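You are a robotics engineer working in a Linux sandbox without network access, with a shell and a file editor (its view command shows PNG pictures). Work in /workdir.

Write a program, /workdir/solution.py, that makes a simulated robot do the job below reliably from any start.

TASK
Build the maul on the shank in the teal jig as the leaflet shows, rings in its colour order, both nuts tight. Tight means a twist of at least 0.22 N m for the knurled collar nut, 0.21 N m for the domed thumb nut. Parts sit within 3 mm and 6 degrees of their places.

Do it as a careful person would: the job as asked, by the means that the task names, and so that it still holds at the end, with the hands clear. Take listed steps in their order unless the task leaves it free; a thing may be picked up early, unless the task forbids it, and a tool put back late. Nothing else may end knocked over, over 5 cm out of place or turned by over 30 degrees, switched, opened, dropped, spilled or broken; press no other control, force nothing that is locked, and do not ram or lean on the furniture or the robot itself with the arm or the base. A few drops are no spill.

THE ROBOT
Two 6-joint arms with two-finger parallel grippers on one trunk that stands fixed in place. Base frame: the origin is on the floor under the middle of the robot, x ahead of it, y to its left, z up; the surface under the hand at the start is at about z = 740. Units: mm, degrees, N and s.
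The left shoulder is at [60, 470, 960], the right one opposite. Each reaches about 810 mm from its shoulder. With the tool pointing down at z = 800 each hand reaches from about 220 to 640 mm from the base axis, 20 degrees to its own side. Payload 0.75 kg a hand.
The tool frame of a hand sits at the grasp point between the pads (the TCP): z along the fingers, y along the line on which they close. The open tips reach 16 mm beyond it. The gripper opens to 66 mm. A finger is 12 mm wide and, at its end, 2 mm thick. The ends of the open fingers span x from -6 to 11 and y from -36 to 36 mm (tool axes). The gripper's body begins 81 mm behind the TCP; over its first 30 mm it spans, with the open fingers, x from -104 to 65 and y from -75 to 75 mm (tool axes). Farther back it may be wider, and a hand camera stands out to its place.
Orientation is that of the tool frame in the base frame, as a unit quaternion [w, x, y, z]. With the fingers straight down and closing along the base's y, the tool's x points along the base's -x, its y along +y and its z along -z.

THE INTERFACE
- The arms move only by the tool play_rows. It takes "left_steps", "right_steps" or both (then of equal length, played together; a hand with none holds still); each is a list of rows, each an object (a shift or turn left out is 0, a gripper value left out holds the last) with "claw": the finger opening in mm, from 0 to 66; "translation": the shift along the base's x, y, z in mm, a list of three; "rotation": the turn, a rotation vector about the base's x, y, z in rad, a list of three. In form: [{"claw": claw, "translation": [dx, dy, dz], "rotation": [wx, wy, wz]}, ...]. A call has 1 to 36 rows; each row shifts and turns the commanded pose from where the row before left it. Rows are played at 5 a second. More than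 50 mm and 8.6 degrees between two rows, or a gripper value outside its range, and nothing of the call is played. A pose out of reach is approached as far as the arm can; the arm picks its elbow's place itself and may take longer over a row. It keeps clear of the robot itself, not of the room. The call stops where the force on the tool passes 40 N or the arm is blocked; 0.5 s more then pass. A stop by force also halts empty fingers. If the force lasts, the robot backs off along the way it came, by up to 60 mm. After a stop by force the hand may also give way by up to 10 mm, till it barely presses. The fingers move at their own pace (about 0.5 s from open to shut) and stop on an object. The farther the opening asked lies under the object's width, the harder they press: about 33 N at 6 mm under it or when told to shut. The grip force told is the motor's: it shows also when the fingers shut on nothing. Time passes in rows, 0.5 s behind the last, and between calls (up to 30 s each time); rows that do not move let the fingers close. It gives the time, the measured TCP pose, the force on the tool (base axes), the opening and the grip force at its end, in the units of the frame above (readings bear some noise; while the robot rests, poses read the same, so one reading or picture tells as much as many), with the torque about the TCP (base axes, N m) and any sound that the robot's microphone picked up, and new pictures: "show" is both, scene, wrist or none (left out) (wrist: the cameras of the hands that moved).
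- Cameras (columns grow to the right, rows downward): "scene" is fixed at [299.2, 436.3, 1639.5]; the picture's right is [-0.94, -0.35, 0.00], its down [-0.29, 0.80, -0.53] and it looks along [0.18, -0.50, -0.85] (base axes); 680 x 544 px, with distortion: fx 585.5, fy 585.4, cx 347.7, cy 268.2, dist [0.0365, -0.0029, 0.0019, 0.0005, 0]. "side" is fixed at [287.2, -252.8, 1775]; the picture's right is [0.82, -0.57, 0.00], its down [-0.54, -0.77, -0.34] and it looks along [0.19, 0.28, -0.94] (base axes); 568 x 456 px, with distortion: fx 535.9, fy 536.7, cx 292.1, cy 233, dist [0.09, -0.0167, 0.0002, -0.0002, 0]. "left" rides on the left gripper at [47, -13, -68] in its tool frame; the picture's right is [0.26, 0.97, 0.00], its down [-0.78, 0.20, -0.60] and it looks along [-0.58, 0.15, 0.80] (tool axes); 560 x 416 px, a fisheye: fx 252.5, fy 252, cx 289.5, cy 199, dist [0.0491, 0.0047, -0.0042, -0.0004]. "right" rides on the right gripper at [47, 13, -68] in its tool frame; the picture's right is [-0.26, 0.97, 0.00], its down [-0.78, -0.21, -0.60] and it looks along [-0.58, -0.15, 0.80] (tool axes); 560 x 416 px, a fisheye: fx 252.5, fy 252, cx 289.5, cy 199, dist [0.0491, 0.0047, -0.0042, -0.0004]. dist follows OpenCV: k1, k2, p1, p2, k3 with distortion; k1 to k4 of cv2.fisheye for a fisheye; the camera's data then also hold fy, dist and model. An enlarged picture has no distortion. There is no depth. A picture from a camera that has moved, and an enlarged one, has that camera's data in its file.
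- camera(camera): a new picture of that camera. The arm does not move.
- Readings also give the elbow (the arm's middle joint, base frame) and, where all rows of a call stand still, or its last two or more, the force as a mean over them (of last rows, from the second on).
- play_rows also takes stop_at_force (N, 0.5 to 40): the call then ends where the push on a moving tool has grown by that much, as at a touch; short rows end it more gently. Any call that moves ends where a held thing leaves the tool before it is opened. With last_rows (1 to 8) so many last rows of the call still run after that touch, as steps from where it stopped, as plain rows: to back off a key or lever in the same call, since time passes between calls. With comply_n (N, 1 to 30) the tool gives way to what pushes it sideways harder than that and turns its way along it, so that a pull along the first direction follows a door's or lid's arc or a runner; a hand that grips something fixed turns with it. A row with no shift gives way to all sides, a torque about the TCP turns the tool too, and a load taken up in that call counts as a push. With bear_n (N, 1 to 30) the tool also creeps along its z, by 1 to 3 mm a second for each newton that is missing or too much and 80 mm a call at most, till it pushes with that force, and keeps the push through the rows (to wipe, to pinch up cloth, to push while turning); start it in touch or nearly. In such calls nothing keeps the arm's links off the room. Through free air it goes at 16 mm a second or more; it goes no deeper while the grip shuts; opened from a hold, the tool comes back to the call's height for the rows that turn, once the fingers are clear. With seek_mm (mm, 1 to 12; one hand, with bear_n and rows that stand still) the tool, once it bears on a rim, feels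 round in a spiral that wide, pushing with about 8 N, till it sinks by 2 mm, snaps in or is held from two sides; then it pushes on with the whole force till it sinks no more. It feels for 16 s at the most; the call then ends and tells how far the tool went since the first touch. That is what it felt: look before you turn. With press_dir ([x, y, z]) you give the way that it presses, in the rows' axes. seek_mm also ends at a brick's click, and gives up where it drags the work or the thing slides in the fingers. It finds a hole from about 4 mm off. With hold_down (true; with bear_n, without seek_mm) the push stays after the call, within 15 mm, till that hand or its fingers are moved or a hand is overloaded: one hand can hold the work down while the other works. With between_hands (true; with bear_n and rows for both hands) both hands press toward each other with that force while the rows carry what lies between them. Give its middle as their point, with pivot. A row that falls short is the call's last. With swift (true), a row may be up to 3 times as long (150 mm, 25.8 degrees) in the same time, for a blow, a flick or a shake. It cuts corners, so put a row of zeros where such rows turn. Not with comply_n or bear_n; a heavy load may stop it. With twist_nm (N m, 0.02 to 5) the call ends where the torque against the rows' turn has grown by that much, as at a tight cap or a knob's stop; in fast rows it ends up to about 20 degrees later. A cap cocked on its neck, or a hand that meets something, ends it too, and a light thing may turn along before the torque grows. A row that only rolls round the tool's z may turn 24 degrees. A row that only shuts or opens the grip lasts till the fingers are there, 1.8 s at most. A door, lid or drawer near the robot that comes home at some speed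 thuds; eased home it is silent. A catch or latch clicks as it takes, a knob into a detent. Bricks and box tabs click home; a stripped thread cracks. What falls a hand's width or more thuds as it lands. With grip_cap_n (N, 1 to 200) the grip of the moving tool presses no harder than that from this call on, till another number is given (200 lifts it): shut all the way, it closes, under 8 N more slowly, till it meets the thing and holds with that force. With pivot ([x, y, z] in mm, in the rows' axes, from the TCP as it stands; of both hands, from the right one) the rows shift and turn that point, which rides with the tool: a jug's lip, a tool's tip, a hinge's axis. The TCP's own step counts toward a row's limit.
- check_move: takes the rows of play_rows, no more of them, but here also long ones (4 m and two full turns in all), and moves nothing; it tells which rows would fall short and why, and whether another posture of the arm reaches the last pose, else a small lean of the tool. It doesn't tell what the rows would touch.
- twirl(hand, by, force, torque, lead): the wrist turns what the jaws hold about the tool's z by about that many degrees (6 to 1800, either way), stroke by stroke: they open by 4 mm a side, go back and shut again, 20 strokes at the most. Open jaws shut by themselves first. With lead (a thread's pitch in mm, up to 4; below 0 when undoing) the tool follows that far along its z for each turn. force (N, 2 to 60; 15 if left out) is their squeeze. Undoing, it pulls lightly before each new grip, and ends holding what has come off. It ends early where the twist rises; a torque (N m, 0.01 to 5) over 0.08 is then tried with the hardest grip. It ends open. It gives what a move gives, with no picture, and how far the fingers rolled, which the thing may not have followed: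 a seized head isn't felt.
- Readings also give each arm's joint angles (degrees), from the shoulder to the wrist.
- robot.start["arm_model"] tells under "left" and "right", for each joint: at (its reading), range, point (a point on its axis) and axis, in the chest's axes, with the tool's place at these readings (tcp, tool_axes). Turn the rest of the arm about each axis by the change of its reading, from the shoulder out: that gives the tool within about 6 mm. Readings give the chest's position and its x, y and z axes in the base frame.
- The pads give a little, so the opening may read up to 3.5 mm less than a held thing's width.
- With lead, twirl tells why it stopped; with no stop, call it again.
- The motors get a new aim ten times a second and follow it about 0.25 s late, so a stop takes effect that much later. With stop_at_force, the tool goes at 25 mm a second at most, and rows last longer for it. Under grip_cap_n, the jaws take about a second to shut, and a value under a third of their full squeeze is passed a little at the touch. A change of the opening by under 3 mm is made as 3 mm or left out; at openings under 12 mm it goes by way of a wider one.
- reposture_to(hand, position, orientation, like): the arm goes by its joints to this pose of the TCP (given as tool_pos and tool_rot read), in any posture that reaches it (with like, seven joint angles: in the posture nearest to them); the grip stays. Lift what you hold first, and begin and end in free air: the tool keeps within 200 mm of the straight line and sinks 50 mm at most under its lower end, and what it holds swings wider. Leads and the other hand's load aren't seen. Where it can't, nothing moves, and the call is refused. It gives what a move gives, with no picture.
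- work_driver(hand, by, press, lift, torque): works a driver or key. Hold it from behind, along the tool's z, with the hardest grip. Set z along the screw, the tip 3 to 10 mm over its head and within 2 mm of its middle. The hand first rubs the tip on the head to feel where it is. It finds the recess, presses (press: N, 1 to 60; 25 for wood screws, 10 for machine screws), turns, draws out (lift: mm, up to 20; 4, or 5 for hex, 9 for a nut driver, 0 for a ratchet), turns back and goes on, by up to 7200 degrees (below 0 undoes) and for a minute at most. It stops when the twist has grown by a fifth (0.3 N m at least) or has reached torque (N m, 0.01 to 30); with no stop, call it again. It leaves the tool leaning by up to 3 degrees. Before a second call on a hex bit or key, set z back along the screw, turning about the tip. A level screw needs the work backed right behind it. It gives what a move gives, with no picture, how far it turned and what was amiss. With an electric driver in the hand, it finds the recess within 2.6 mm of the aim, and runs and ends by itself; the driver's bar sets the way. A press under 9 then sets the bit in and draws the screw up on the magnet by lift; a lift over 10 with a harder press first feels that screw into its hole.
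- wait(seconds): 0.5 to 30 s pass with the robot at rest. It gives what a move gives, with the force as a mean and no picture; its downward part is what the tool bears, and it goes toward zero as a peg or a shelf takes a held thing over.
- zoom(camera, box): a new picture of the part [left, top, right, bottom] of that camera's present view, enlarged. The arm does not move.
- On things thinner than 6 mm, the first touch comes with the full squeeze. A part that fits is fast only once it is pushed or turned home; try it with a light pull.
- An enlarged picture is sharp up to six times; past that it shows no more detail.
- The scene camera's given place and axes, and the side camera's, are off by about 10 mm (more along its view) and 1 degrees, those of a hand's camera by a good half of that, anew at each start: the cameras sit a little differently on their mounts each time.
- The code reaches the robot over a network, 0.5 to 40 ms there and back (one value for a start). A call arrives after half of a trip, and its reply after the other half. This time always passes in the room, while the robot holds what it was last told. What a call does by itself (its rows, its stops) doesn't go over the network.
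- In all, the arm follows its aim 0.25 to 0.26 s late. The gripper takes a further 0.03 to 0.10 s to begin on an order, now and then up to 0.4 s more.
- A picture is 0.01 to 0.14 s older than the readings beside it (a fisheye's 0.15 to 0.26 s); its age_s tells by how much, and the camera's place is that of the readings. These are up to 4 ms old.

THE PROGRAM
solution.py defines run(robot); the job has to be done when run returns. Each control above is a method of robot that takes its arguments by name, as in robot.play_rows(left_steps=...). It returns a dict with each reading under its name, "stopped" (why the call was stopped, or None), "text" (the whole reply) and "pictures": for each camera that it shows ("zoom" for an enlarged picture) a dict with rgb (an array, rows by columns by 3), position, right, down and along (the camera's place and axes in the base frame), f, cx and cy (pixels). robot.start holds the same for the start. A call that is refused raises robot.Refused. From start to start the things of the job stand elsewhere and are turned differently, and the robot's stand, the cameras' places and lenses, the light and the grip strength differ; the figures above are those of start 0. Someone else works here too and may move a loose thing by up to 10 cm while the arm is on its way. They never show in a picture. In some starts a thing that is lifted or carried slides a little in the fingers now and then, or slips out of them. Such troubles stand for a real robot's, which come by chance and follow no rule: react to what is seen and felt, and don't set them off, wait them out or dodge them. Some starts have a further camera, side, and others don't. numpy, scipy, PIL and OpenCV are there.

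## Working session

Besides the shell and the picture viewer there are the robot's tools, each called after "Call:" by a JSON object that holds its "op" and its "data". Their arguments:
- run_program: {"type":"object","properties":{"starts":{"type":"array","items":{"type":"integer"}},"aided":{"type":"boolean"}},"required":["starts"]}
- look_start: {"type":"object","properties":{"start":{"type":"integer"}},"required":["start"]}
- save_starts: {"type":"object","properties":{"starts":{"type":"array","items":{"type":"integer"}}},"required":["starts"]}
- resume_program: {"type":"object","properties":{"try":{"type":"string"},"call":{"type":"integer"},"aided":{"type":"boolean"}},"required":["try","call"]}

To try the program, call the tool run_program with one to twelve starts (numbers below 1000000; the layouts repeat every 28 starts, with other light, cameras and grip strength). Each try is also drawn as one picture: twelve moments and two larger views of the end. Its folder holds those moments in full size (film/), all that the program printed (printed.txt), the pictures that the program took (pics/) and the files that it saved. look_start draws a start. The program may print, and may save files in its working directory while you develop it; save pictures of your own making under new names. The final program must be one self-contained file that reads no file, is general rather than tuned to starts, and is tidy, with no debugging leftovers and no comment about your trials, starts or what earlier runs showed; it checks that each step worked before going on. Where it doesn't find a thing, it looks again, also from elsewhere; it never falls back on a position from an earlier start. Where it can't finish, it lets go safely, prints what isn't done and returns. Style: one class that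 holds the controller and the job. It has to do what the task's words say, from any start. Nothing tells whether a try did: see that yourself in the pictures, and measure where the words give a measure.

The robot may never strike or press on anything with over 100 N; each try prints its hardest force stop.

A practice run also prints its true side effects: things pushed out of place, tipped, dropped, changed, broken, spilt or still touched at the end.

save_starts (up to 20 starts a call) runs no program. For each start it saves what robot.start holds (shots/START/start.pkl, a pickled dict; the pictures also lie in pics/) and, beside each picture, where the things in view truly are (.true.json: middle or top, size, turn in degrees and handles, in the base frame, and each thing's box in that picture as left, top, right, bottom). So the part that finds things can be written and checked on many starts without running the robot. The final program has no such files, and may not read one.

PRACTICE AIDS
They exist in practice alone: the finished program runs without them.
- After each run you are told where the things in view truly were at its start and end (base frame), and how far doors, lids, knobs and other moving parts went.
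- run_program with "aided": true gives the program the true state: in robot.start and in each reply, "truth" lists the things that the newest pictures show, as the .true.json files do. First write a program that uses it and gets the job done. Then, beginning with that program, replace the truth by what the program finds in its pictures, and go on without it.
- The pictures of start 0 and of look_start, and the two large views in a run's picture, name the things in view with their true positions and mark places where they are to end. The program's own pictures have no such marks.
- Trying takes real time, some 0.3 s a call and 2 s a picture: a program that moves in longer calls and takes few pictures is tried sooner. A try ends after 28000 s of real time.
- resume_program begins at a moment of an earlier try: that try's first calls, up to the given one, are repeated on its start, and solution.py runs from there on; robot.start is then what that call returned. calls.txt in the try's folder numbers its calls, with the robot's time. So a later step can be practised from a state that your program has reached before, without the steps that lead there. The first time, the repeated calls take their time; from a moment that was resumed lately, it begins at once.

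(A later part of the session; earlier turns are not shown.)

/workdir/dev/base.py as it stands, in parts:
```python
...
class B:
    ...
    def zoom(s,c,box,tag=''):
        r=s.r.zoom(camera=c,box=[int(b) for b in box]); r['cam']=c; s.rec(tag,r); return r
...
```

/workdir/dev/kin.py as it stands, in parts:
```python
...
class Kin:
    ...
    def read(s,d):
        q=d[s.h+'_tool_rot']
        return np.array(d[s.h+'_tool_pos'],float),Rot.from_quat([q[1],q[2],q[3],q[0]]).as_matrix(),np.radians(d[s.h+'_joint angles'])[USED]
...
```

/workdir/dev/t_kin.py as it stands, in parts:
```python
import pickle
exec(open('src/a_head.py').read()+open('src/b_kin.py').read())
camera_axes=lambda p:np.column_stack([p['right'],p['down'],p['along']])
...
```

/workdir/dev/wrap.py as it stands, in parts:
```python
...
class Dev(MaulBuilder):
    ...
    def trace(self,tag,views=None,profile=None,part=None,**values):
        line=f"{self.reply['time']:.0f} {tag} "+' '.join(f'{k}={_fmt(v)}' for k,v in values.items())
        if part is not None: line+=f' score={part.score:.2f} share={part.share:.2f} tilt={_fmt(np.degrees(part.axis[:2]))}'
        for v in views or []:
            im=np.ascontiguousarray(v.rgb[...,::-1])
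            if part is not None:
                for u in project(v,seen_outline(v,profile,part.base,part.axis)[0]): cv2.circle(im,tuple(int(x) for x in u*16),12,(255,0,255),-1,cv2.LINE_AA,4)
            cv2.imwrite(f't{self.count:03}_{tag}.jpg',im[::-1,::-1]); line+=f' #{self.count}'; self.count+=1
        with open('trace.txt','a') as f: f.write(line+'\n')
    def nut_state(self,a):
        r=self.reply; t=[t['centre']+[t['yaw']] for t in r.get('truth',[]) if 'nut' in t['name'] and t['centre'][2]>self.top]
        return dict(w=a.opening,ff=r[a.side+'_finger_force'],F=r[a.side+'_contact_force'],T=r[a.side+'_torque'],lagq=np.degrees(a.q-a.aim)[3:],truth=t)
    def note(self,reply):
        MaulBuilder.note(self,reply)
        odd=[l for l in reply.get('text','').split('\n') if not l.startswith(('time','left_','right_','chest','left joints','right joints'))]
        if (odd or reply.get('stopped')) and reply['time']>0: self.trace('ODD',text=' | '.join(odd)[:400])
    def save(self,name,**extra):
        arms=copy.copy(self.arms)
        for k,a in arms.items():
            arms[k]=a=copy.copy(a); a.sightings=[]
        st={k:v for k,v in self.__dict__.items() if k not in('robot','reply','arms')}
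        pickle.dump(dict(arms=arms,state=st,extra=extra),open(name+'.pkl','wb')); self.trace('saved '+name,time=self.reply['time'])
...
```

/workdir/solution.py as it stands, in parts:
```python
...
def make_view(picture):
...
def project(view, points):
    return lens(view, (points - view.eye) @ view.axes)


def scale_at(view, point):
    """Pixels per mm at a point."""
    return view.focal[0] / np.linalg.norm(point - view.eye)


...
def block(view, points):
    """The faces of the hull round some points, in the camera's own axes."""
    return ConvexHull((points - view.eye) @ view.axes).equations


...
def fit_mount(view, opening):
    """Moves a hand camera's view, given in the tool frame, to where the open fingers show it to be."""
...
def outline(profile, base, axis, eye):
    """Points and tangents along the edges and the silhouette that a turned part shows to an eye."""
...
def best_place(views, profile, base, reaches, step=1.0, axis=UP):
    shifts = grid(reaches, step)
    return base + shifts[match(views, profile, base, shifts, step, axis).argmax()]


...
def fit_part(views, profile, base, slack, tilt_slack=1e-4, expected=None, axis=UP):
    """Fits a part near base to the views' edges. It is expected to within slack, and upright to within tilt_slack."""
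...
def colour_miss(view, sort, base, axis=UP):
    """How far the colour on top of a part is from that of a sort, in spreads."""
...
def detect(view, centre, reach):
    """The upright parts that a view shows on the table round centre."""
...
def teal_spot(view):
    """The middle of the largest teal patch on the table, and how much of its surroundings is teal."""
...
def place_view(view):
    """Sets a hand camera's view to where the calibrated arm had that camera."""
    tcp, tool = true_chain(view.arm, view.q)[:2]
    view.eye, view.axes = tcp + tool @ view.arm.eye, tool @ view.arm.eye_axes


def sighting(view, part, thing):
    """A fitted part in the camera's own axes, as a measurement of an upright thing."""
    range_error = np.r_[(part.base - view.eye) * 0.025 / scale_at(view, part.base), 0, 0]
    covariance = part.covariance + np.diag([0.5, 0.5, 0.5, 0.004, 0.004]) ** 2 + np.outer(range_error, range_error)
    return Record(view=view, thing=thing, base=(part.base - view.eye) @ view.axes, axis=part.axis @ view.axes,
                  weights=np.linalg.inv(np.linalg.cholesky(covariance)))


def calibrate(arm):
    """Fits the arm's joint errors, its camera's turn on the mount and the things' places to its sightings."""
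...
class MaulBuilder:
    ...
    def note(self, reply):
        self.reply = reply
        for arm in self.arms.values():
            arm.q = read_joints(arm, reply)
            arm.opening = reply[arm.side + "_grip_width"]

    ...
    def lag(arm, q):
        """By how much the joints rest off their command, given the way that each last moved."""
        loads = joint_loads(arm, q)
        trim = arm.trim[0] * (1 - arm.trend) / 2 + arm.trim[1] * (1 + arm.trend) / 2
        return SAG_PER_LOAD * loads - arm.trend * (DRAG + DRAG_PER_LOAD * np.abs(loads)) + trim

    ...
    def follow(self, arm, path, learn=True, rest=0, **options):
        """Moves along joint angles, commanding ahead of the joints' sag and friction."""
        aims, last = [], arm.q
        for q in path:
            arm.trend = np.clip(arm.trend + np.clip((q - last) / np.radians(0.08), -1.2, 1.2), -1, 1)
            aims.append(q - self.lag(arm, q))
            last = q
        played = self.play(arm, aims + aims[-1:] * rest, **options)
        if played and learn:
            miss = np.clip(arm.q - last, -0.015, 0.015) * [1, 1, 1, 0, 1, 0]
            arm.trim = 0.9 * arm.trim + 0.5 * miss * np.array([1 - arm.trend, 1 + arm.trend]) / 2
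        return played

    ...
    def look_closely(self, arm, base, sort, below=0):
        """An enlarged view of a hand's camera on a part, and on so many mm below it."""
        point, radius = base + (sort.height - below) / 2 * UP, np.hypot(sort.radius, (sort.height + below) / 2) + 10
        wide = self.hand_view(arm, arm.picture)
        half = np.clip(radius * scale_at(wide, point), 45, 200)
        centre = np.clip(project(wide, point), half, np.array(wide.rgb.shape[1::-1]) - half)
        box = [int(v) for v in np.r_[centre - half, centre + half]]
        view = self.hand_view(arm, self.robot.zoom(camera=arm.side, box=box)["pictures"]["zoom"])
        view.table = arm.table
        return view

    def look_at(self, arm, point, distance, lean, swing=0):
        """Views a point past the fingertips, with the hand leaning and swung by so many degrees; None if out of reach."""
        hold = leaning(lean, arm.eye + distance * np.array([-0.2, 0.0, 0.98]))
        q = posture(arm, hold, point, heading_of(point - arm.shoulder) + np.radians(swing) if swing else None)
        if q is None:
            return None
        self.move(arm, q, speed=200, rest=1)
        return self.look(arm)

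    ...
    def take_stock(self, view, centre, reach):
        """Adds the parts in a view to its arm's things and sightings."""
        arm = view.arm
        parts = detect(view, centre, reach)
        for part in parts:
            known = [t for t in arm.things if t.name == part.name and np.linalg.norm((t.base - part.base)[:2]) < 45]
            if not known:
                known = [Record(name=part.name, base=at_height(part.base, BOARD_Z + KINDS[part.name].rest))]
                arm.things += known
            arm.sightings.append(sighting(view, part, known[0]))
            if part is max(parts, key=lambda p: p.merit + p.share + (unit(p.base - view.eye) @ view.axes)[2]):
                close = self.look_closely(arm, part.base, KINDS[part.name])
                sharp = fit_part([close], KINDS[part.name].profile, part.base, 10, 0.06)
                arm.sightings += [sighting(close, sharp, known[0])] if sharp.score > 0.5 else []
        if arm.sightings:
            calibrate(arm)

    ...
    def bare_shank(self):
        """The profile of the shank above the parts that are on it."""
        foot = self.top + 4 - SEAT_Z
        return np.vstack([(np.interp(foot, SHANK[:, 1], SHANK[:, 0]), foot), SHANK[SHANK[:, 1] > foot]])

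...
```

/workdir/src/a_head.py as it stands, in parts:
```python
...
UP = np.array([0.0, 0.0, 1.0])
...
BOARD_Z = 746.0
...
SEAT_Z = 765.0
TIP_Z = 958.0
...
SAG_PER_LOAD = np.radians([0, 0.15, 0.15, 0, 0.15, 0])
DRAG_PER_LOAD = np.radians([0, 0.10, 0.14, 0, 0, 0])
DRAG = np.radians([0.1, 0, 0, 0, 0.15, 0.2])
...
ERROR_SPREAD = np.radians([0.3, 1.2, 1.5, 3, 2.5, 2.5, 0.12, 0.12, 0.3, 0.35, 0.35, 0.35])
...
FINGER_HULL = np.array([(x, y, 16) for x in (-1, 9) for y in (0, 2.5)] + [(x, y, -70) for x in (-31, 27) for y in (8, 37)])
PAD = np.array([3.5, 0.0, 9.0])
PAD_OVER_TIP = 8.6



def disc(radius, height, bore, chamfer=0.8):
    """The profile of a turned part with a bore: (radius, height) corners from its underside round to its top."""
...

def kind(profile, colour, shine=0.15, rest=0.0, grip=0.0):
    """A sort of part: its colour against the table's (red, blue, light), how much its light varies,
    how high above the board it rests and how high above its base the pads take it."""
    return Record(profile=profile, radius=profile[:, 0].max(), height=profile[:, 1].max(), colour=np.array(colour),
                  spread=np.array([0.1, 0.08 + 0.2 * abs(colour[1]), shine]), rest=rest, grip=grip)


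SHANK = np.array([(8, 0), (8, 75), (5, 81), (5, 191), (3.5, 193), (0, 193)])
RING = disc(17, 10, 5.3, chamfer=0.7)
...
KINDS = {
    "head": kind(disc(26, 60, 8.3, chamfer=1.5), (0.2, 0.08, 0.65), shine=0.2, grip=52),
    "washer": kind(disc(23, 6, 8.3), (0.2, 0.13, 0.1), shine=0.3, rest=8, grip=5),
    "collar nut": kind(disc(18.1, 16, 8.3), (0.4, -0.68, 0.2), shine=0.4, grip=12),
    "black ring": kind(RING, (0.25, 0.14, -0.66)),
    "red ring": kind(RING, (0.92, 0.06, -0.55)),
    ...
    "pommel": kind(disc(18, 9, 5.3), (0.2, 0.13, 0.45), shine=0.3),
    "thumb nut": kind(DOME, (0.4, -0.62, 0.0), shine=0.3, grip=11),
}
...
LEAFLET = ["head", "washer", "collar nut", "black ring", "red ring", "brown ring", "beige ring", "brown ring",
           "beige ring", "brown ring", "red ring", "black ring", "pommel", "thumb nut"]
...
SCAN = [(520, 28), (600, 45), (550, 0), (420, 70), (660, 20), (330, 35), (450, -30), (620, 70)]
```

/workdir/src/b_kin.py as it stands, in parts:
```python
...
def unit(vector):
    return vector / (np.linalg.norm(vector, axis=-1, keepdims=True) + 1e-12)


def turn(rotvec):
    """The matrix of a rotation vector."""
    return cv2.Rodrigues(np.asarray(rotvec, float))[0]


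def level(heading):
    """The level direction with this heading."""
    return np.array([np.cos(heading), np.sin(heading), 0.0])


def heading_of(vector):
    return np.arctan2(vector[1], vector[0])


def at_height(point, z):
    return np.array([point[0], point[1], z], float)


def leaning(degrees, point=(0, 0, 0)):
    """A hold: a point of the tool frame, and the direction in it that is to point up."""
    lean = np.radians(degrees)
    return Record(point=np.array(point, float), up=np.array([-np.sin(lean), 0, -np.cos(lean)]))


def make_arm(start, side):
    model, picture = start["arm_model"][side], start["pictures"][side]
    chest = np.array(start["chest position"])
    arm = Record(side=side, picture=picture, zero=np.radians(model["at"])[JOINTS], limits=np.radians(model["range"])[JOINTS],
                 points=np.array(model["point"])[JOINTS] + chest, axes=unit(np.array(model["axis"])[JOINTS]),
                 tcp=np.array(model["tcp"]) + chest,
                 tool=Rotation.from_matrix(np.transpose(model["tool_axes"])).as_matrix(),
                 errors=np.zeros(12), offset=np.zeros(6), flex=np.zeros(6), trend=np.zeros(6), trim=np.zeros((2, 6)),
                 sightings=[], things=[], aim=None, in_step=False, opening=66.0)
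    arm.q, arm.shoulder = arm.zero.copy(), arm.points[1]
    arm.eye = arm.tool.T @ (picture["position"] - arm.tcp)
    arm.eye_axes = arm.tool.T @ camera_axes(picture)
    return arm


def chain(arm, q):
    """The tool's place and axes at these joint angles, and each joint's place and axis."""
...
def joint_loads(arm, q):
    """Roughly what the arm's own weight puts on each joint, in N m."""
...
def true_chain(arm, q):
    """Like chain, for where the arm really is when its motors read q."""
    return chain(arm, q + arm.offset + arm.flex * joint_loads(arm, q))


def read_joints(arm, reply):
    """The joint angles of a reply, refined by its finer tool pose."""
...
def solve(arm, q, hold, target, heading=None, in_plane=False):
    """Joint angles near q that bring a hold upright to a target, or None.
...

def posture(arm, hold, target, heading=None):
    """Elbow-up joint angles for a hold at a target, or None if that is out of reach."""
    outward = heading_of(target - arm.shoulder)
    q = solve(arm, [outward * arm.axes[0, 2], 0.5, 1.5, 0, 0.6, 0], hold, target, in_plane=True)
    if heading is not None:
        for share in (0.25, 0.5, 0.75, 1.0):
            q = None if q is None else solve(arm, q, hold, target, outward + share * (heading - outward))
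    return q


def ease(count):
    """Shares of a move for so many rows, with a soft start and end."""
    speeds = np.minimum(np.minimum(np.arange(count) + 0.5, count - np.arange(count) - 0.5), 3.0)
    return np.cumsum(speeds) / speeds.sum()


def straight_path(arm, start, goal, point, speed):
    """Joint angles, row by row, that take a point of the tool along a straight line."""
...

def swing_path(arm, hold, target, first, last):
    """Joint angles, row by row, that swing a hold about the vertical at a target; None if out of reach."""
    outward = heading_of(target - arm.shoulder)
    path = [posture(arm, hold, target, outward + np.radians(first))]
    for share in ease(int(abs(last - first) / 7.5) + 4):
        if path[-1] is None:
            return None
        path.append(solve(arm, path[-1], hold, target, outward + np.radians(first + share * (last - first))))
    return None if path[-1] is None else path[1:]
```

View /workdir/dev/m.png

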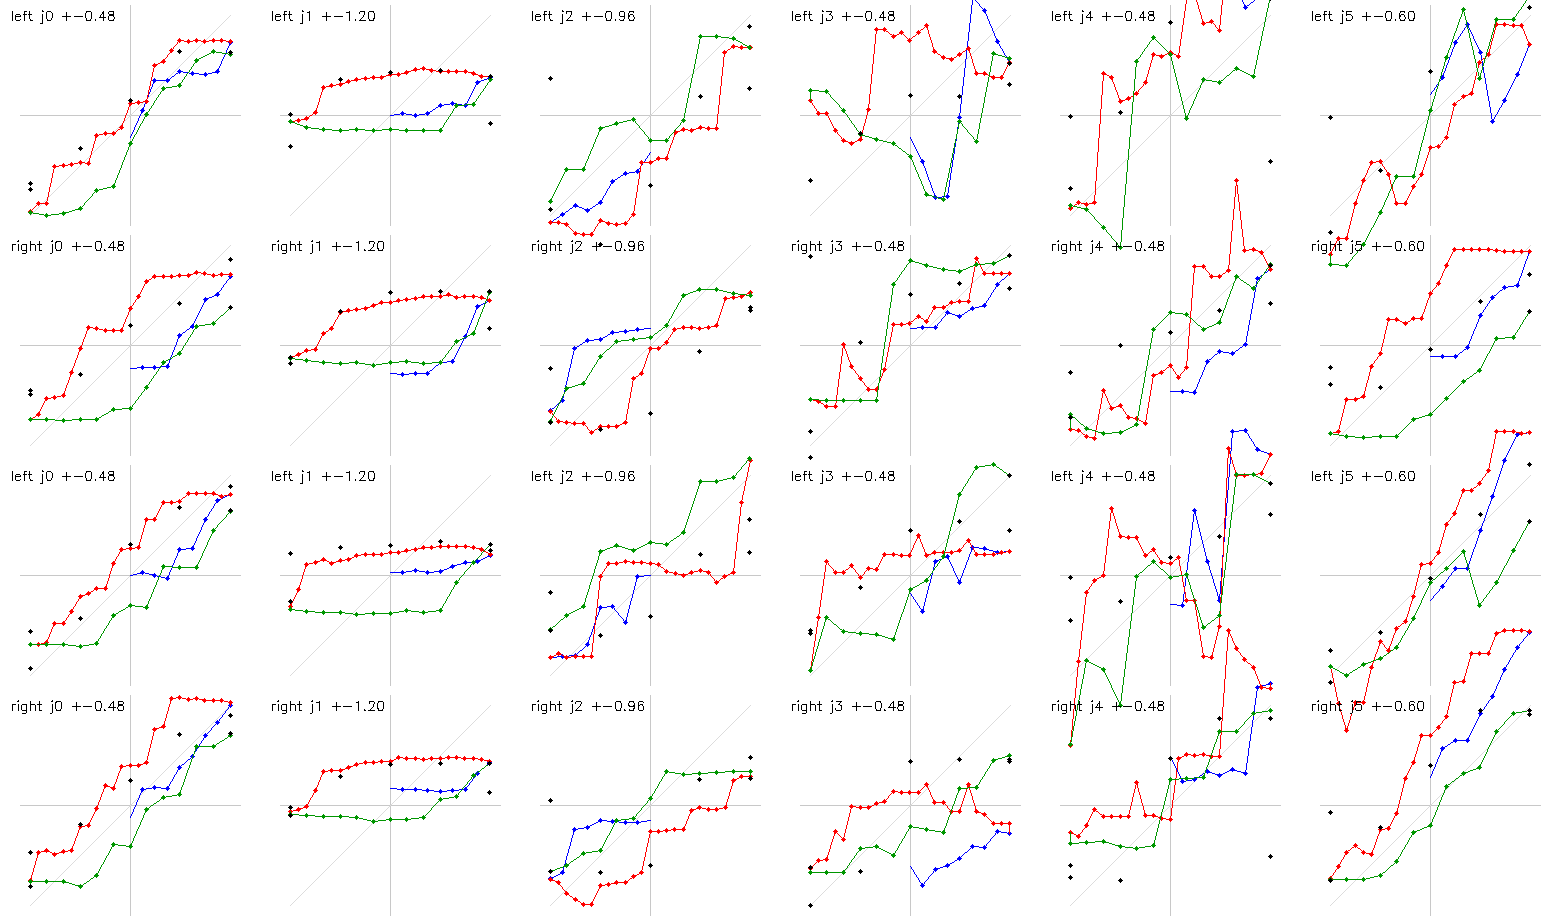

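```bash
cd /workdir && cp -r src src_old1 && python3 - <<'E'
import re
s=open('src/a_head.py').read()
s=s.replace('''PAD_OVER_TIP = 8.6



''','''PAD_OVER_TIP = 8.6


''')
s=s.replace('''def kind(profile, colour, shine=0.15, rest=0.0, grip=0.0):
    """A sort of part: its colour against the table's (red, blue, light), how much its light varies,
    how high above the board it rests and how high above its base the pads take it."""
    return Record(profile=profile, radius=profile[:, 0].max(), height=profile[:, 1].max(), colour=np.array(colour),
                  spread=np.array([0.1, 0.08 + 0.2 * abs(colour[1]), shine]), rest=rest, grip=grip)
''','''def kind(profile, colour, shine=0.15, rest=0.0, grip=0.0, pitch=0.0, travel=0.0, twist=0.0):
    """A sort of part: its colour against the table's (red, blue, light), how much its light varies,
    how high above the board it rests and how high above its base the pads take it.
    A nut also has a pitch, the travel of its thread and the twist in N m at which it is tight."""
    return Record(profile=profile, radius=profile[:, 0].max(), height=profile[:, 1].max(), colour=np.array(colour),
                  spread=np.array([0.1, 0.08 + 0.2 * abs(colour[1]), shine]), rest=rest, grip=grip,
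                  pitch=pitch, travel=travel, twist=twist)
''')
s=s.replace("shine=0.4, grip=12)","shine=0.4, grip=12, pitch=2, travel=12, twist=0.22)").replace("shine=0.3, grip=11)","shine=0.3, grip=11, pitch=1.5, travel=9, twist=0.21)")
open('src/a_head.py','w').write(s)

s=open('src/b_kin.py').read()
s=s.replace("sightings=[], things=[], aim=None, in_step=False, opening=66.0)","sightings=[], things=[], aim=None, load=None, opening=66.0)")
a=s.index('def posture('); b=s.index('def ease(')
s=s[:a]+'''def posture(arm, hold, target, swing=0):
    """Elbow-up joint angles for a hold at a target, swung about it by so many degrees; None if out of reach."""
    outward = heading_of(target - arm.shoulder)
    q = solve(arm, [outward * arm.axes[0, 2], 0.5, 1.5, 0, 0.6, 0], hold, target, in_plane=True)
    for share in (0.25, 0.5, 0.75, 1.0):
        if swing and q is not None:
            q = solve(arm, q, hold, target, outward + share * np.radians(swing))
    return q


def held_at(arm, hold):
    tcp, tool = true_chain(arm, arm.q)[:2]
    return tcp + tool @ hold.point


'''+s[b:]
a=s.index('def swing_path(')
s=s[:a]+'''def swing_path(arm, start, hold, target, swing):
    """Joint angles, row by row, that swing a hold about the vertical at a target; None if out of reach."""
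    tcp, tool = true_chain(arm, start)[:2]
    place, first = tcp + tool @ hold.point, heading_of(np.cross(tool[:, 1], UP))
    angle = heading_of(target - arm.shoulder) + np.radians(swing) - first
    path = [start]
    for share in ease(int(abs(angle) / np.radians(7.5)) + 4):
        path.append(solve(arm, path[-1], hold, place + min(1, 3 * share) * (target - place), first + share * angle))
        if path[-1] is None:
            return None
    return path[1:]


def rows_between(arm, start, goal):
    """Rows from one commanded pose to the next. Their shifts are whole tenths of a mm, as the robot takes them."""
    (first, first_axes), (last, last_axes) = chain(arm, start)[:2], chain(arm, goal)[:2]
    rotation = Rotation.from_matrix(last_axes @ first_axes.T).as_rotvec()
    count = int(max(np.linalg.norm(last - first) / 49.5, np.linalg.norm(rotation) / np.radians(8.5))) + 1
    shifts = np.diff(np.linspace(first, last, count + 1).round(1), axis=0)
    return [{"translation": shift.tolist(), "rotation": (rotation / count).tolist()} for shift in shifts]
'''
open('src/b_kin.py','w').write(s)
E
cat > src/e_ctl.py <<'E'


# ---------------------------------------------------------------- the controller and the job

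def require(condition, setback):
    if not condition:
        raise RuntimeError(setback)


class MaulBuilder:
    """A step that doesn't work out raises a RuntimeError; the hands are then cleared and it is tried anew."""

    def __init__(self, robot):
        self.robot = robot
        self.arms = [make_arm(robot.start, side) for side in ("left", "right")]
        self.note(robot.start)
        self.things = []
        self.shank = None
        self.top = SEAT_Z

    # ------------------------------------------------------------ moving

    def note(self, reply):
        self.reply = reply
        for arm in self.arms:
            arm.q = read_joints(arm, reply)
            arm.opening = reply[arm.side + "_grip_width"]

    def other(self, arm):
        return self.arms[arm is self.arms[0]]

    @staticmethod
    def lag(arm, q):
        """By how much the joints rest off their command, given the way that each last moved."""
        loads = joint_loads(arm, q)
        trim = arm.trim[0] * (1 - arm.trend) / 2 + arm.trim[1] * (1 + arm.trend) / 2
        return SAG_PER_LOAD * loads - arm.trend * (DRAG + DRAG_PER_LOAD * np.abs(loads)) + trim

    def reposture(self, arm, q):
        """Goes to q by the joints, which also makes the arm's command exactly known."""
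        arm.trend = np.clip((q - arm.q) / np.radians(0.5), -1, 1)
        aim = q - self.lag(arm, q)
        tcp, tool = chain(arm, aim)[:2]
        self.note(self.robot.reposture_to(hand=arm.side, position=tcp.round(1).tolist(),
                                          orientation=np.roll(Rotation.from_matrix(tool).as_quat(), 1).tolist(),
                                          like=np.insert(np.degrees(aim), 2, 0).tolist()))
        arm.aim = aim

    def play(self, arm, aims, claw=None, **options):
        """Commands these joint angles, row by row. Tells whether it got through without a stop on twist."""
        rows = [row for start, goal in zip([arm.aim] + aims, aims) for row in rows_between(arm, start, goal)]
        if claw is not None:
            rows[0]["claw"] = float(claw)
        for first in range(0, len(rows), 36):
            self.note(self.robot.play_rows(**{arm.side + "_steps": rows[first:first + 36]}, **options))
            if self.reply["stopped"]:
                arm.trend = np.zeros(6)
                arm.aim = arm.q - self.lag(arm, arm.q)
                require("torque grew" in self.reply["stopped"], self.reply["stopped"])
                return False
        arm.aim = aims[-1]
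        return True

    def follow(self, arm, path, learn=True, rest=0, **options):
        """Moves along joint angles, commanding ahead of the joints' sag and friction."""
        require(path is not None, "a place is out of reach")
        aims, last = [], arm.q
        for q in path:
            arm.trend = np.clip(arm.trend + np.clip((q - last) / np.radians(0.08), -1.2, 1.2), -1, 1)
            aims.append(q - self.lag(arm, q))
            last = q
        played = self.play(arm, aims + aims[-1:] * rest, **options)
        if played and learn:
            miss = np.clip(arm.q - last, -0.01, 0.01) * [1, 1, 1, 0, 1, 0]
            arm.trim = 0.9 * arm.trim + 0.35 * miss * np.array([1 - arm.trend, 1 + arm.trend]) / 2
        return played

    def move(self, arm, q, point=PAD, speed=200, **options):
        self.follow(arm, None if q is None else straight_path(arm, arm.q, q, point, speed), **options)

    def bring(self, arm, hold, target, swing=0, **options):
        """Takes a hold upright along a straight line to a target, and tells by how much it is still off."""
        self.move(arm, posture(arm, hold, target, swing), hold.point, **options)
        return held_at(arm, hold) - target

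    def swing(self, arm, hold, centre, degrees, **options):
        return self.follow(arm, swing_path(arm, arm.q, hold, centre, degrees), learn=False, **options)

    def shut(self, arm, sort, force=200):
        self.play(arm, [arm.aim] * 2, claw=0, grip_cap_n=force)
        self.check_grip(arm, sort)

    @staticmethod
    def check_grip(arm, sort):
        require(-5 < arm.opening - 2 * sort.radius < 2, "the part isn't between the fingers")

    def open(self, arm, opening):
        """Opens the fingers, and renews the command, which letting go of something fixed may shift."""
        self.play(arm, [arm.aim] * 2, claw=min(66, opening))
        arm.load = None
        self.reposture(arm, arm.q)

    # ------------------------------------------------------------ looking

    def hand_view(self, arm, picture):
        view = make_view(picture)
        view.arm, view.q = arm, arm.q
        place_view(view)
        for hand in self.arms:
            tcp, tool = true_chain(hand, hand.q)[:2]
            finger = FINGER_HULL + [0, hand.opening / 2, 0]
            view.blocks += [block(view, tcp + finger * [1, side, 1] @ tool.T) for side in (-1, 1)]
        return view

    def look(self, arm):
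        view = self.hand_view(arm, self.robot.camera(camera=arm.side)["pictures"][arm.side])
        arm.table = view.table
        return view

    def look_closely(self, arm, base, sort, below=0):
        """An enlarged view of a hand's camera on a part, and on so many mm below it."""
        point, radius = base + (sort.height - below) / 2 * UP, np.hypot(sort.radius, (sort.height + below) / 2) + 12
        wide = self.hand_view(arm, arm.picture)
        half = np.clip(radius * scale_at(wide, point), 45, 200)
        centre = np.clip(project(wide, point), half, np.array(wide.rgb.shape[1::-1]) - half)
        box = [int(v) for v in np.r_[centre - half, centre + half]]
        view = self.hand_view(arm, self.robot.zoom(camera=arm.side, box=box)["pictures"]["zoom"])
        view.table = arm.table
        return view

    def look_at(self, arm, point, distance, lean, swing=0):
        """Views a point past the fingertips, with the hand leaning and swung by so many degrees; None if out of reach."""
        q = posture(arm, leaning(lean, arm.eye + distance * np.array([-0.2, 0.0, 0.98])), point, swing)
        if q is None:
            return None
        self.move(arm, q, rest=1)
        return self.look(arm)
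E
cat > src/f_job.py <<'E'

    # ------------------------------------------------------------ surveying

    def prepare(self, arm):
        view = make_view(arm.picture)
        view.eye, view.axes = arm.eye, arm.eye_axes
        fit_mount(view, arm.opening)
        arm.eye, arm.eye_axes = arm.mount = view.eye, view.axes
        inward = -np.sign(arm.shoulder[1])
        arm.spots = [at_height(arm.shoulder + radius * level(np.radians(bearing) * inward), BOARD_Z) for radius, bearing in SCAN]
        arm.home = arm.post = posture(arm, leaning(10), at_height(arm.shoulder + 360 * level(0.5 * inward), 1020))
        self.reposture(arm, arm.home)

    def take_stock(self, view, centre, reach):
        """Adds the parts in a view to its arm's things and sightings."""
        arm = view.arm
        parts = detect(view, centre, reach)
        for part in parts:
            known = [t for t in arm.things if t.name == part.name and np.linalg.norm((t.base - part.base)[:2]) < 45]
            if not known:
                known = [Record(name=part.name, base=at_height(part.base, BOARD_Z + KINDS[part.name].rest))]
                arm.things += known
            arm.sightings.append(sighting(view, part, known[0]))
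            if part is max(parts, key=lambda p: p.merit + p.share + (unit(p.base - view.eye) @ view.axes)[2]):
                close = self.look_closely(arm, part.base, KINDS[part.name])
                sharp = fit_part([close], KINDS[part.name].profile, part.base, 10, 0.06)
                arm.sightings += [sighting(close, sharp, known[0])] if sharp.score > 0.5 else []
        if arm.sightings:
            calibrate(arm)

    def survey_parts(self, arm):
        """Finds the parts on an arm's side, and calibrates the arm on them."""
        for spot in arm.spots:
            self.take_stock(self.look_at(arm, spot, 370, 8), spot, 180)
            if len(arm.things) >= 3:
                break
        require(arm.things, "no parts are to be seen")
        for distance, lean, swing in ((250, 5, 0), (220, 25, 35), (220, 25, -35), (230, 25, 0), (210, 42, 0)):
            centre = np.median([thing.base for thing in arm.things], axis=0)
            view = self.look_at(arm, centre, distance, lean, swing)
            if view:
                self.take_stock(view, centre, 140)
        self.move(arm, arm.home)

    def find_shank(self, arm):
        """Looks for the teal jig, and gives the foot of the shank in it."""
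        for spot in arm.spots[1:]:
            jig, share = teal_spot(self.look_at(arm, spot, 400, 18))
            view = self.look_at(arm, at_height(jig, 800), 300, 25) if share > 0.25 else None
            if view:
                return best_place([view], SHANK, at_height(teal_spot(view)[0], SEAT_Z), (24, 24, 0))
        raise RuntimeError("the teal jig is nowhere to be seen")

    def survey_shank(self, arm):
        """Calibrates an arm on the shank."""
        arm.shank = Record(base=self.find_shank(arm))
        for height, distance, lean, swing in ((850, 200, 35, 0), (890, 170, 30, 45), (890, 170, 30, -45), (900, 160, 45, 0)):
            view = self.look_at(arm, at_height(arm.shank.base, height), distance, lean, swing)
            if view:
                shank = fit_part([view], SHANK, best_place([view], SHANK, arm.shank.base, (8, 8, 0)), np.array([10, 10, 3]), 0.03)
                self.trace("sh", None, None, shank, off=shank.base - arm.shank.base)
                if shank.score > 0.25:
                    arm.sightings.append(sighting(view, shank, arm.shank))
                    calibrate(arm)
        self.move(arm, arm.home)
        self.trace("survey", errors=np.degrees(arm.errors * ERROR_SPREAD), shank=arm.shank.base, res=np.percentile(calibrate(arm), [50, 90, 100]))
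        require(any(seen.thing is arm.shank for seen in arm.sightings), "there is no shank in the jig")

    def survey(self):
        """Lets both arms look round, corrects their waists so that they see the shank in one place, and pools their finds."""
        for arm in self.arms:
            self.survey_parts(arm)
            self.survey_shank(arm)
        left, right = self.arms
        for _ in range(3):
            sweeps = [np.cross(arm.axes[0], arm.shank.base - arm.points[0])[:2] for arm in self.arms]
            angles = np.linalg.solve(np.column_stack([sweeps[0], -sweeps[1]]), (right.shank.base - left.shank.base)[:2])
            for arm, angle in zip(self.arms, angles):
                arm.offset[0] += angle
                for thing in arm.things + [arm.shank]:
                    thing.base = arm.points[0] + turn(angle * arm.axes[0]) @ (thing.base - arm.points[0])
        self.shank = left.shank.base
        self.things = [thing for arm in self.arms for thing in arm.things if sum(s.thing is thing for s in arm.sightings) > 1]
        for arm in self.arms:
            arm.outward = level(heading_of(self.shank - arm.shoulder))
            beyond = at_height(self.shank + 6 * arm.outward, TIP_Z + 30)
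            arm.lean = next((lean for lean in range(35, 55) if posture(arm, leaning(lean, PAD), beyond) is not None), 55)
            arm.post = posture(arm, leaning(45, PAD), beyond - 186 * arm.outward)
        self.trace("joined", shank=self.shank, lean=[a.lean for a in self.arms], things=" ".join(t.name[:3] for t in self.things))

    def search(self, name, near):
        """Looks over the table for a part, beginning near a place, and renews the list of things on the way."""
        spots = [(min(self.arms, key=lambda arm: np.linalg.norm(arm.shoulder - near)), at_height(near, BOARD_Z))]
        spots += [(arm, spot) for arm in self.arms for spot in arm.spots]
        for arm, spot in sorted(spots, key=lambda item: np.linalg.norm((item[1] - near)[:2])):
            self.go(self.other(arm), self.other(arm).home)
            view = self.look_at(arm, spot, 340, 8) or self.look_at(arm, spot, 400, 25)
            for part in detect(view, spot, 180) if view else []:
                self.things = [thing for thing in self.things if np.linalg.norm((thing.base - part.base)[:2]) > 24]
                self.things.append(Record(name=part.name, base=part.base + (BOARD_Z - part.base[2]) * (part.base - view.eye) / (part.base - view.eye)[2]))
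            self.trace("search", [view] if view else None, spot=spot, things=" ".join(t.name[:3] for t in self.things))
            if any(thing.name == name for thing in self.things):
                return
        raise RuntimeError("it is nowhere to be seen")

    # ------------------------------------------------------------ fetching

    def go(self, arm, q):
        if np.abs(arm.q - q).max() > 0.05:
            self.move(arm, q, rest=1)

    @staticmethod
    def hold_for(arm, sort, rest=0.0):
        """The hold on a part's base that keeps the fingertips just clear of the ground, which is rest below it."""
        hold = leaning(arm.lean, PAD)
        hold.point -= max(sort.grip, PAD_OVER_TIP + 1 - rest) * hold.up
        return hold

    def pick(self, name):
        """Picks up a part with the nearer arm, which it gives."""
        sort = KINDS[name]
        if not any(thing.name == name for thing in self.things):
            self.search(name, self.last_seen)
        thing = next(thing for thing in self.things if thing.name == name)
        self.things = [other for other in self.things if other is not thing]
        self.last_seen = thing.base
        for arm in self.arms:
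            self.go(arm, arm.post)
        arm = min(self.arms, key=lambda arm: np.linalg.norm(arm.shoulder - thing.base))
        hold = self.hold_for(arm, sort, sort.rest)
        self.bring(arm, hold, thing.base + 40 * UP, claw=min(66, 2 * sort.radius + 16), rest=1)
        view = self.look(arm)
        base = best_place([view], sort.profile, thing.base, (16, 16, 6), step=2)
        views = [view, self.look_closely(arm, base, sort)]
        part = fit_part(views, sort.profile, best_place(views, sort.profile, base, (5, 5, 5)), np.array([20, 20, 3]), 0.005, thing.base)
        self.trace("pick", views[1:], sort.profile, part, off=part.base - thing.base, colour=colour_miss(view, sort, part.base), other=min(colour_miss(view, k, part.base) for n, k in KINDS.items() if "ring" in n and n != name))
        require(part.score > 0.4 and colour_miss(view, sort, part.base) < 3.5, "it isn't where it was")
        self.bring(arm, hold, part.base + 10 * UP, speed=60)
        for _ in range(3):
            miss = self.bring(arm, hold, part.base, speed=20)
            self.trace("down", miss=miss)
            if miss[2] < 1.2 and np.linalg.norm(miss) < 2.5:
                break
        arm.load = Record(name=name, sort=sort, hold=hold, base=part.base)
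        self.shut(arm, sort)
        self.trace("grip", width=arm.opening, ff=self.reply[arm.side + "_finger_force"])
        self.bring(arm, hold, part.base + 35 * UP, speed=60)
        self.check_grip(arm, sort)
        return arm

    # ------------------------------------------------------------ threading

    def bare_shank(self):
        """The profile of the shank above the parts that are on it."""
        foot = self.top + 4 - SEAT_Z
        return np.vstack([(np.interp(foot, SHANK[:, 1], SHANK[:, 0]), foot), SHANK[SHANK[:, 1] > foot]])

    def gap_seen_by(self, hand, base, axis, sort):
        """The held part near base, and the shank's tip under it, as one hand's camera sees them."""
        view = self.look_closely(hand, base, sort, below=40)
        rough = best_place([view], sort.profile, base, (7, 7, 7), 1.4, axis)
        part = fit_part([view], sort.profile, rough, 2, 0.04, base, axis)
        self.trace("held", [view], sort.profile, part, off=part.base - base)
        require(part.score > 0.25, "it has slid in the fingers")
        view.blocks.append(block(view, outline(sort.profile + [1, 0], part.base - UP, part.axis, view.eye)[0]))
        rough = best_place([view], self.bare_shank(), self.shank, (6, 6, 4))
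        shank = fit_part([view], self.bare_shank(), rough, 2, 0.008, self.shank)
        part.tip = shank.base + (TIP_Z - SEAT_Z) * shank.axis
        self.trace("shank", [view], self.bare_shank(), shank, off=part.tip - at_height(self.shank, TIP_Z))
        require(shank.score > 0.15, "the shank isn't where it was")
        part.ray = unit(part.tip - view.eye)
        return part

    def measure(self, arm):
        """Finds how the part sits in the hand, and gives the place of the shank's tip as this arm reckons it."""
        load = arm.load
        tcp, tool = true_chain(arm, arm.q)[:2]
        own = self.gap_seen_by(arm, held_at(arm, load.hold), tool @ load.hold.up, load.sort)
        other = self.gap_seen_by(self.other(arm), own.base, own.axis, load.sort)
        load.hold = Record(point=(own.base - tcp) @ tool, up=own.axis @ tool)
        sideways = [unit(np.cross(UP, seen.ray)) for seen in (own, other)]
        tip = other.tip + own.base - other.base
        return np.linalg.solve(sideways + [UP], [sideways[0] @ own.tip, sideways[1] @ tip, (tip[2] + TIP_Z) / 2])

    def slip_over_tip(self, arm):
        """Centres the held part over the shank and lowers it a little way on; tells whether it went on."""
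        load = arm.load
        self.bring(arm, load.hold, at_height(self.shank, TIP_Z + 15), speed=100, rest=1)
        self.check_grip(arm, load.sort)
        tip = self.measure(arm)
        self.trace("tip", tip=tip)
        self.shank = at_height(tip, SEAT_Z)
        for tries_left in (2, 1, 0):
            miss = self.bring(arm, load.hold, tip + 4 * UP, speed=20)
            self.trace("over", miss=miss)
            if np.linalg.norm(miss[:2]) < 1.2 or not tries_left:
                break
            self.bring(arm, load.hold, tip + 14 * UP, speed=40)
        miss = self.bring(arm, load.hold, tip - min(14, TIP_Z - self.top) * UP, speed=20, learn=False)
        self.trace("on", miss=miss, force=self.reply[arm.side + "_contact_force"])
        return held_at(arm, load.hold)[2] < max(tip[2] - 4, self.top + load.sort.travel + 2)

    def thread(self, arm):
        """Puts the held part on the shank and lowers it to its seat, or a nut to the start of its thread."""
        load, sort = arm.load, arm.load.sort
        self.bring(arm, load.hold, at_height(self.shank - 80 * arm.outward, TIP_Z + 16))
        require(any(self.slip_over_tip(arm) for _ in range(3)), "it doesn't go over the shank's tip")
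        seat = at_height(self.shank, self.top + (sort.travel - 3 if sort.pitch else 2 + sort.rest / 2))
        height = held_at(arm, load.hold)[2]
        while height > seat[2]:
            height = max(height - 30, seat[2])
            miss = self.bring(arm, load.hold, at_height(seat, height), speed=50, learn=False)
            self.trace("in", height=height, miss=miss, force=self.reply[arm.side + "_contact_force"])
            require(miss[2] < 10, "it sticks on the shank")
        if sort.pitch:
            self.go(self.other(arm), self.other(arm).home)
            self.swing(arm, load.hold, seat, -60)
        self.open(arm, 2 * sort.radius + 16)

    def clear(self, arm):
        """Takes a hand away from the work and to its post. A part that it still holds goes back to where it lay."""
        load = arm.load
        hold = load.hold if load else leaning(arm.lean, PAD)
        place = held_at(arm, hold)
        at_shank = np.linalg.norm((place - self.shank)[:2]) < 40
        if load and arm.opening > 8:
            if at_shank:
                self.bring(arm, hold, at_height(place, TIP_Z + 16), speed=60, learn=False)
                self.bring(arm, hold, at_height(place - 80 * arm.outward, TIP_Z + 16))
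            self.bring(arm, hold, load.base + 35 * UP)
            self.bring(arm, hold, load.base + 2 * UP, speed=30, learn=False)
            self.things.append(load)
            at_shank = False
        if load or arm.opening < 38:
            self.last_seen = held_at(arm, hold)
            self.open(arm, 56 + 10 * (arm.opening > 40))
        if at_shank or held_at(arm, hold)[2] < TIP_Z - 50:
            tool = true_chain(arm, arm.q)[1]
            back = (15 * UP - 50 * unit(at_height(tool[:, 2], 0))) if at_shank else 35 * UP
            hold = Record(point=PAD, up=tool[2])
            self.move(arm, solve(arm, arm.q, hold, held_at(arm, hold) + back), speed=80)
        self.go(arm, arm.post)

    def is_on_shank(self, name):
        """Whether the hands' cameras see a part on top of the stack, or a nut on its thread."""
        sort = KINDS[name]
        seat = at_height(self.shank, self.top + sort.travel)
        scores = []
        for arm in self.arms:
            view = self.look_closely(arm, seat, sort)
            part = fit_part([view], sort.profile, best_place([view], sort.profile, seat, (4, 4, 3)), 2, 0.02, seat)
            scores.append(part.score)
            self.trace("seat", [view], sort.profile, part, off=part.base - seat, colour=colour_miss(view, sort, part.base), absent=self.absent(view, seat + sort.height * UP))
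        return max(scores) > 0.3

    def add(self, name):
        """Fetches a part and threads it on the shank; tells whether it is there."""
        self.attempt(name, lambda: self.thread(self.pick(name)))
        return self.is_on_shank(name)

    # ------------------------------------------------------------ screwing

    def regrip(self, arm, hold, base, sort, swing, force):
        """Swings the open hand back round a nut, looks where the nut is and grips it; gives its base."""
        self.open(arm, 2 * sort.radius + 12)
        miss = self.swing(arm, hold, base, swing) and held_at(arm, hold) - base
        view = self.look_closely(arm, base, sort)
        nut = fit_part([view], sort.profile, best_place([view], sort.profile, base, (6, 6, 6)), 3, 0.03)
        self.trace("nut", [view] if nut.score < 0.45 else None, sort.profile, nut, base=nut.base, miss=miss, **self.nut_state(arm))
        require(nut.score > 0.3, "the nut isn't where it was")
        if np.linalg.norm(held_at(arm, hold) - nut.base) > 2.5:
            self.swing(arm, hold, nut.base, swing)
        self.shut(arm, sort, force)
        self.shank = at_height(nut.base, SEAT_Z)
        return nut.base

    def twist(self, arm):
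        return self.reply[arm.side + "_torque"][2]

    def screw(self, name):
        """Runs the nut on the shank down in strokes and tightens it; tells whether it is seated and tight."""
        sort = KINDS[name]
        arm = min(self.arms, key=lambda arm: np.linalg.norm(arm.shoulder - self.shank))
        hold = self.hold_for(arm, sort)
        base = at_height(self.shank, self.top + sort.travel)
        self.go(self.other(arm), self.other(arm).home)
        self.bring(arm, hold, base - 50 * arm.outward + 15 * UP, claw=2 * sort.radius + 12, rest=1)
        view = self.look_closely(arm, base, sort, below=sort.travel)
        base = best_place([view], sort.profile, base - sort.travel / 2 * UP, (3, 3, sort.travel / 2 + 3))
        self.bring(arm, hold, base, speed=50)
        reach = next((s for s in (60, 50, 40) if all(swing_path(arm, arm.q, hold, base + 6 * UP, end) for end in (-s - 2, s + 2))), 30)
        for _ in range(int(1.5 * sort.travel / sort.pitch * 180 / reach)):
            base = self.regrip(arm, hold, base, sort, reach, 400 / sort.radius)
            nearly_down = base[2] - self.top < 3.5
            for swing in np.linspace(reach, -reach, 5 if nearly_down else 2)[1:]:
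                sunk = base - sort.pitch * (reach - swing) / 360 * UP
                binds = not self.swing(arm, hold, sunk, swing, twist_nm=0.15) or self.twist(arm) > 0.26
                self.trace("turn", swing=swing, miss=held_at(arm, hold) - sunk, **self.nut_state(arm))
                if binds or np.linalg.norm((held_at(arm, hold) - sunk)[:2]) > 3.5:
                    if nearly_down and self.tighten(arm, hold, sunk, sort):
                        return True
                    break
        return False

    def tighten(self, arm, hold, base, sort):
        """Gives a nut short strokes with a hard grip; tells whether both of them met the twist that is asked."""
        for _ in range(2):
            base = self.regrip(arm, hold, base, sort, 12, 520 / sort.radius)
            self.swing(arm, hold, base, -8)
            self.trace("tight", miss=held_at(arm, hold) - base, **self.nut_state(arm))
            if self.twist(arm) < sort.twist + 0.05:
                return False
        return True

    # ------------------------------------------------------------ the job

    def attempt(self, name, step):
        """Does a step and then clears the hands. Gives the step's result, or False after a setback."""
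        try:
            result = step()
        except (RuntimeError, self.robot.Refused) as setback:
            print(f"Setback with the {name}: {setback}")
            self.trace("SETBACK", why=str(setback))
            result = False
        for arm in sorted(self.arms, key=lambda arm: chain(arm, arm.q)[0][2]):
            self.clear(arm)
        return result

    def build(self):
        for arm in self.arms:
            self.prepare(arm)
        self.survey()
        self.last_seen = self.shank
        self.assemble(0)

    def assemble(self, first):
        for index, name in list(enumerate(LEAFLET))[first:]:
            self.save(f"s{index}")
            self.trace("== " + name)
            require(any(self.add(name) for _ in range(5)), f"the {name} isn't on the shank")
            if KINDS[name].pitch:
                self.save(f"n{index}")
                require(any(self.attempt(name, lambda: self.screw(name)) for _ in range(3)), f"the {name} isn't tight")
            self.top += KINDS[name].height
        for arm in self.arms:
            self.go(arm, arm.home)
E
python3 - <<'E'
s=open('/workdir/dev/wrap.py').read()
s=s.replace('''        arms=copy.copy(self.arms)
        for k,a in arms.items():
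            arms[k]=a=copy.copy(a); a.sightings=[]
''','''        arms=[copy.copy(a) for a in self.arms]
        for a in arms: a.sightings=[]
''')
s=s.replace('''t=[t['centre']+[t['yaw']] for t in r.get('truth',[]) if 'nut' in t['name'] and t['centre'][2]>self.top]''','''t=[t['centre']+[t['yaw']] for t in r.get('truth',[]) if 'nut' in t['name'] and t['centre'][2]>self.top or t['name']=='maul shank']''')
s=s.replace("F=r[a.side+'_contact_force'],T=r[a.side+'_torque'],lagq=np.degrees(a.q-a.aim)[3:],truth=t)","T=r[a.side+'_torque'],truth=t)\n    def absent(self,view,seat):\n        return fit_part([view], RING, best_place([view], RING, seat, (4, 4, 3)), 2, 0.02, seat).score")
s=s.replace('''        MaulBuilder.note(self,reply)
''','''        MaulBuilder.note(self,reply)
        if 'truth' in reply:
            with open('truth.txt','a') as f: f.write(repr((reply['time'],[(t['name'],t['centre'],t['yaw'],t['tilt']) for t in reply['truth'] if 'centre' in t]))+'\\n')
''')
s=s.replace("with open('trace.txt','a') as f: f.write(line+'\\n')","with open('trace.txt','a') as f: f.write(line.replace('.00','')+'\\n')")
open('/workdir/dev/wrap.py','w').write(s)
E
cat > dev/full.py <<'E'
def run(robot):
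    b=Dev(robot)
    try: b.build(); print('DONE')
    except Exception as e:
        print('FAILED',repr(e)); b.trace('CRASH',tb=traceback.format_exc())
E
dev/mk full; python3 -m pyflakes solution.py 2>&1 | head
```

```text
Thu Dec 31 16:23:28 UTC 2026
python3.13: No module named pyflakes
```

```bash
cd /workdir && sed -i 's/require("torque grew" in self.reply\["stopped"\], self.reply\["stopped"\])/require("torque grew" in self.reply["text"], self.reply["stopped"])/' src/e_ctl.py && dev/mk full
```

```text
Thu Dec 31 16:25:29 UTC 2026
```

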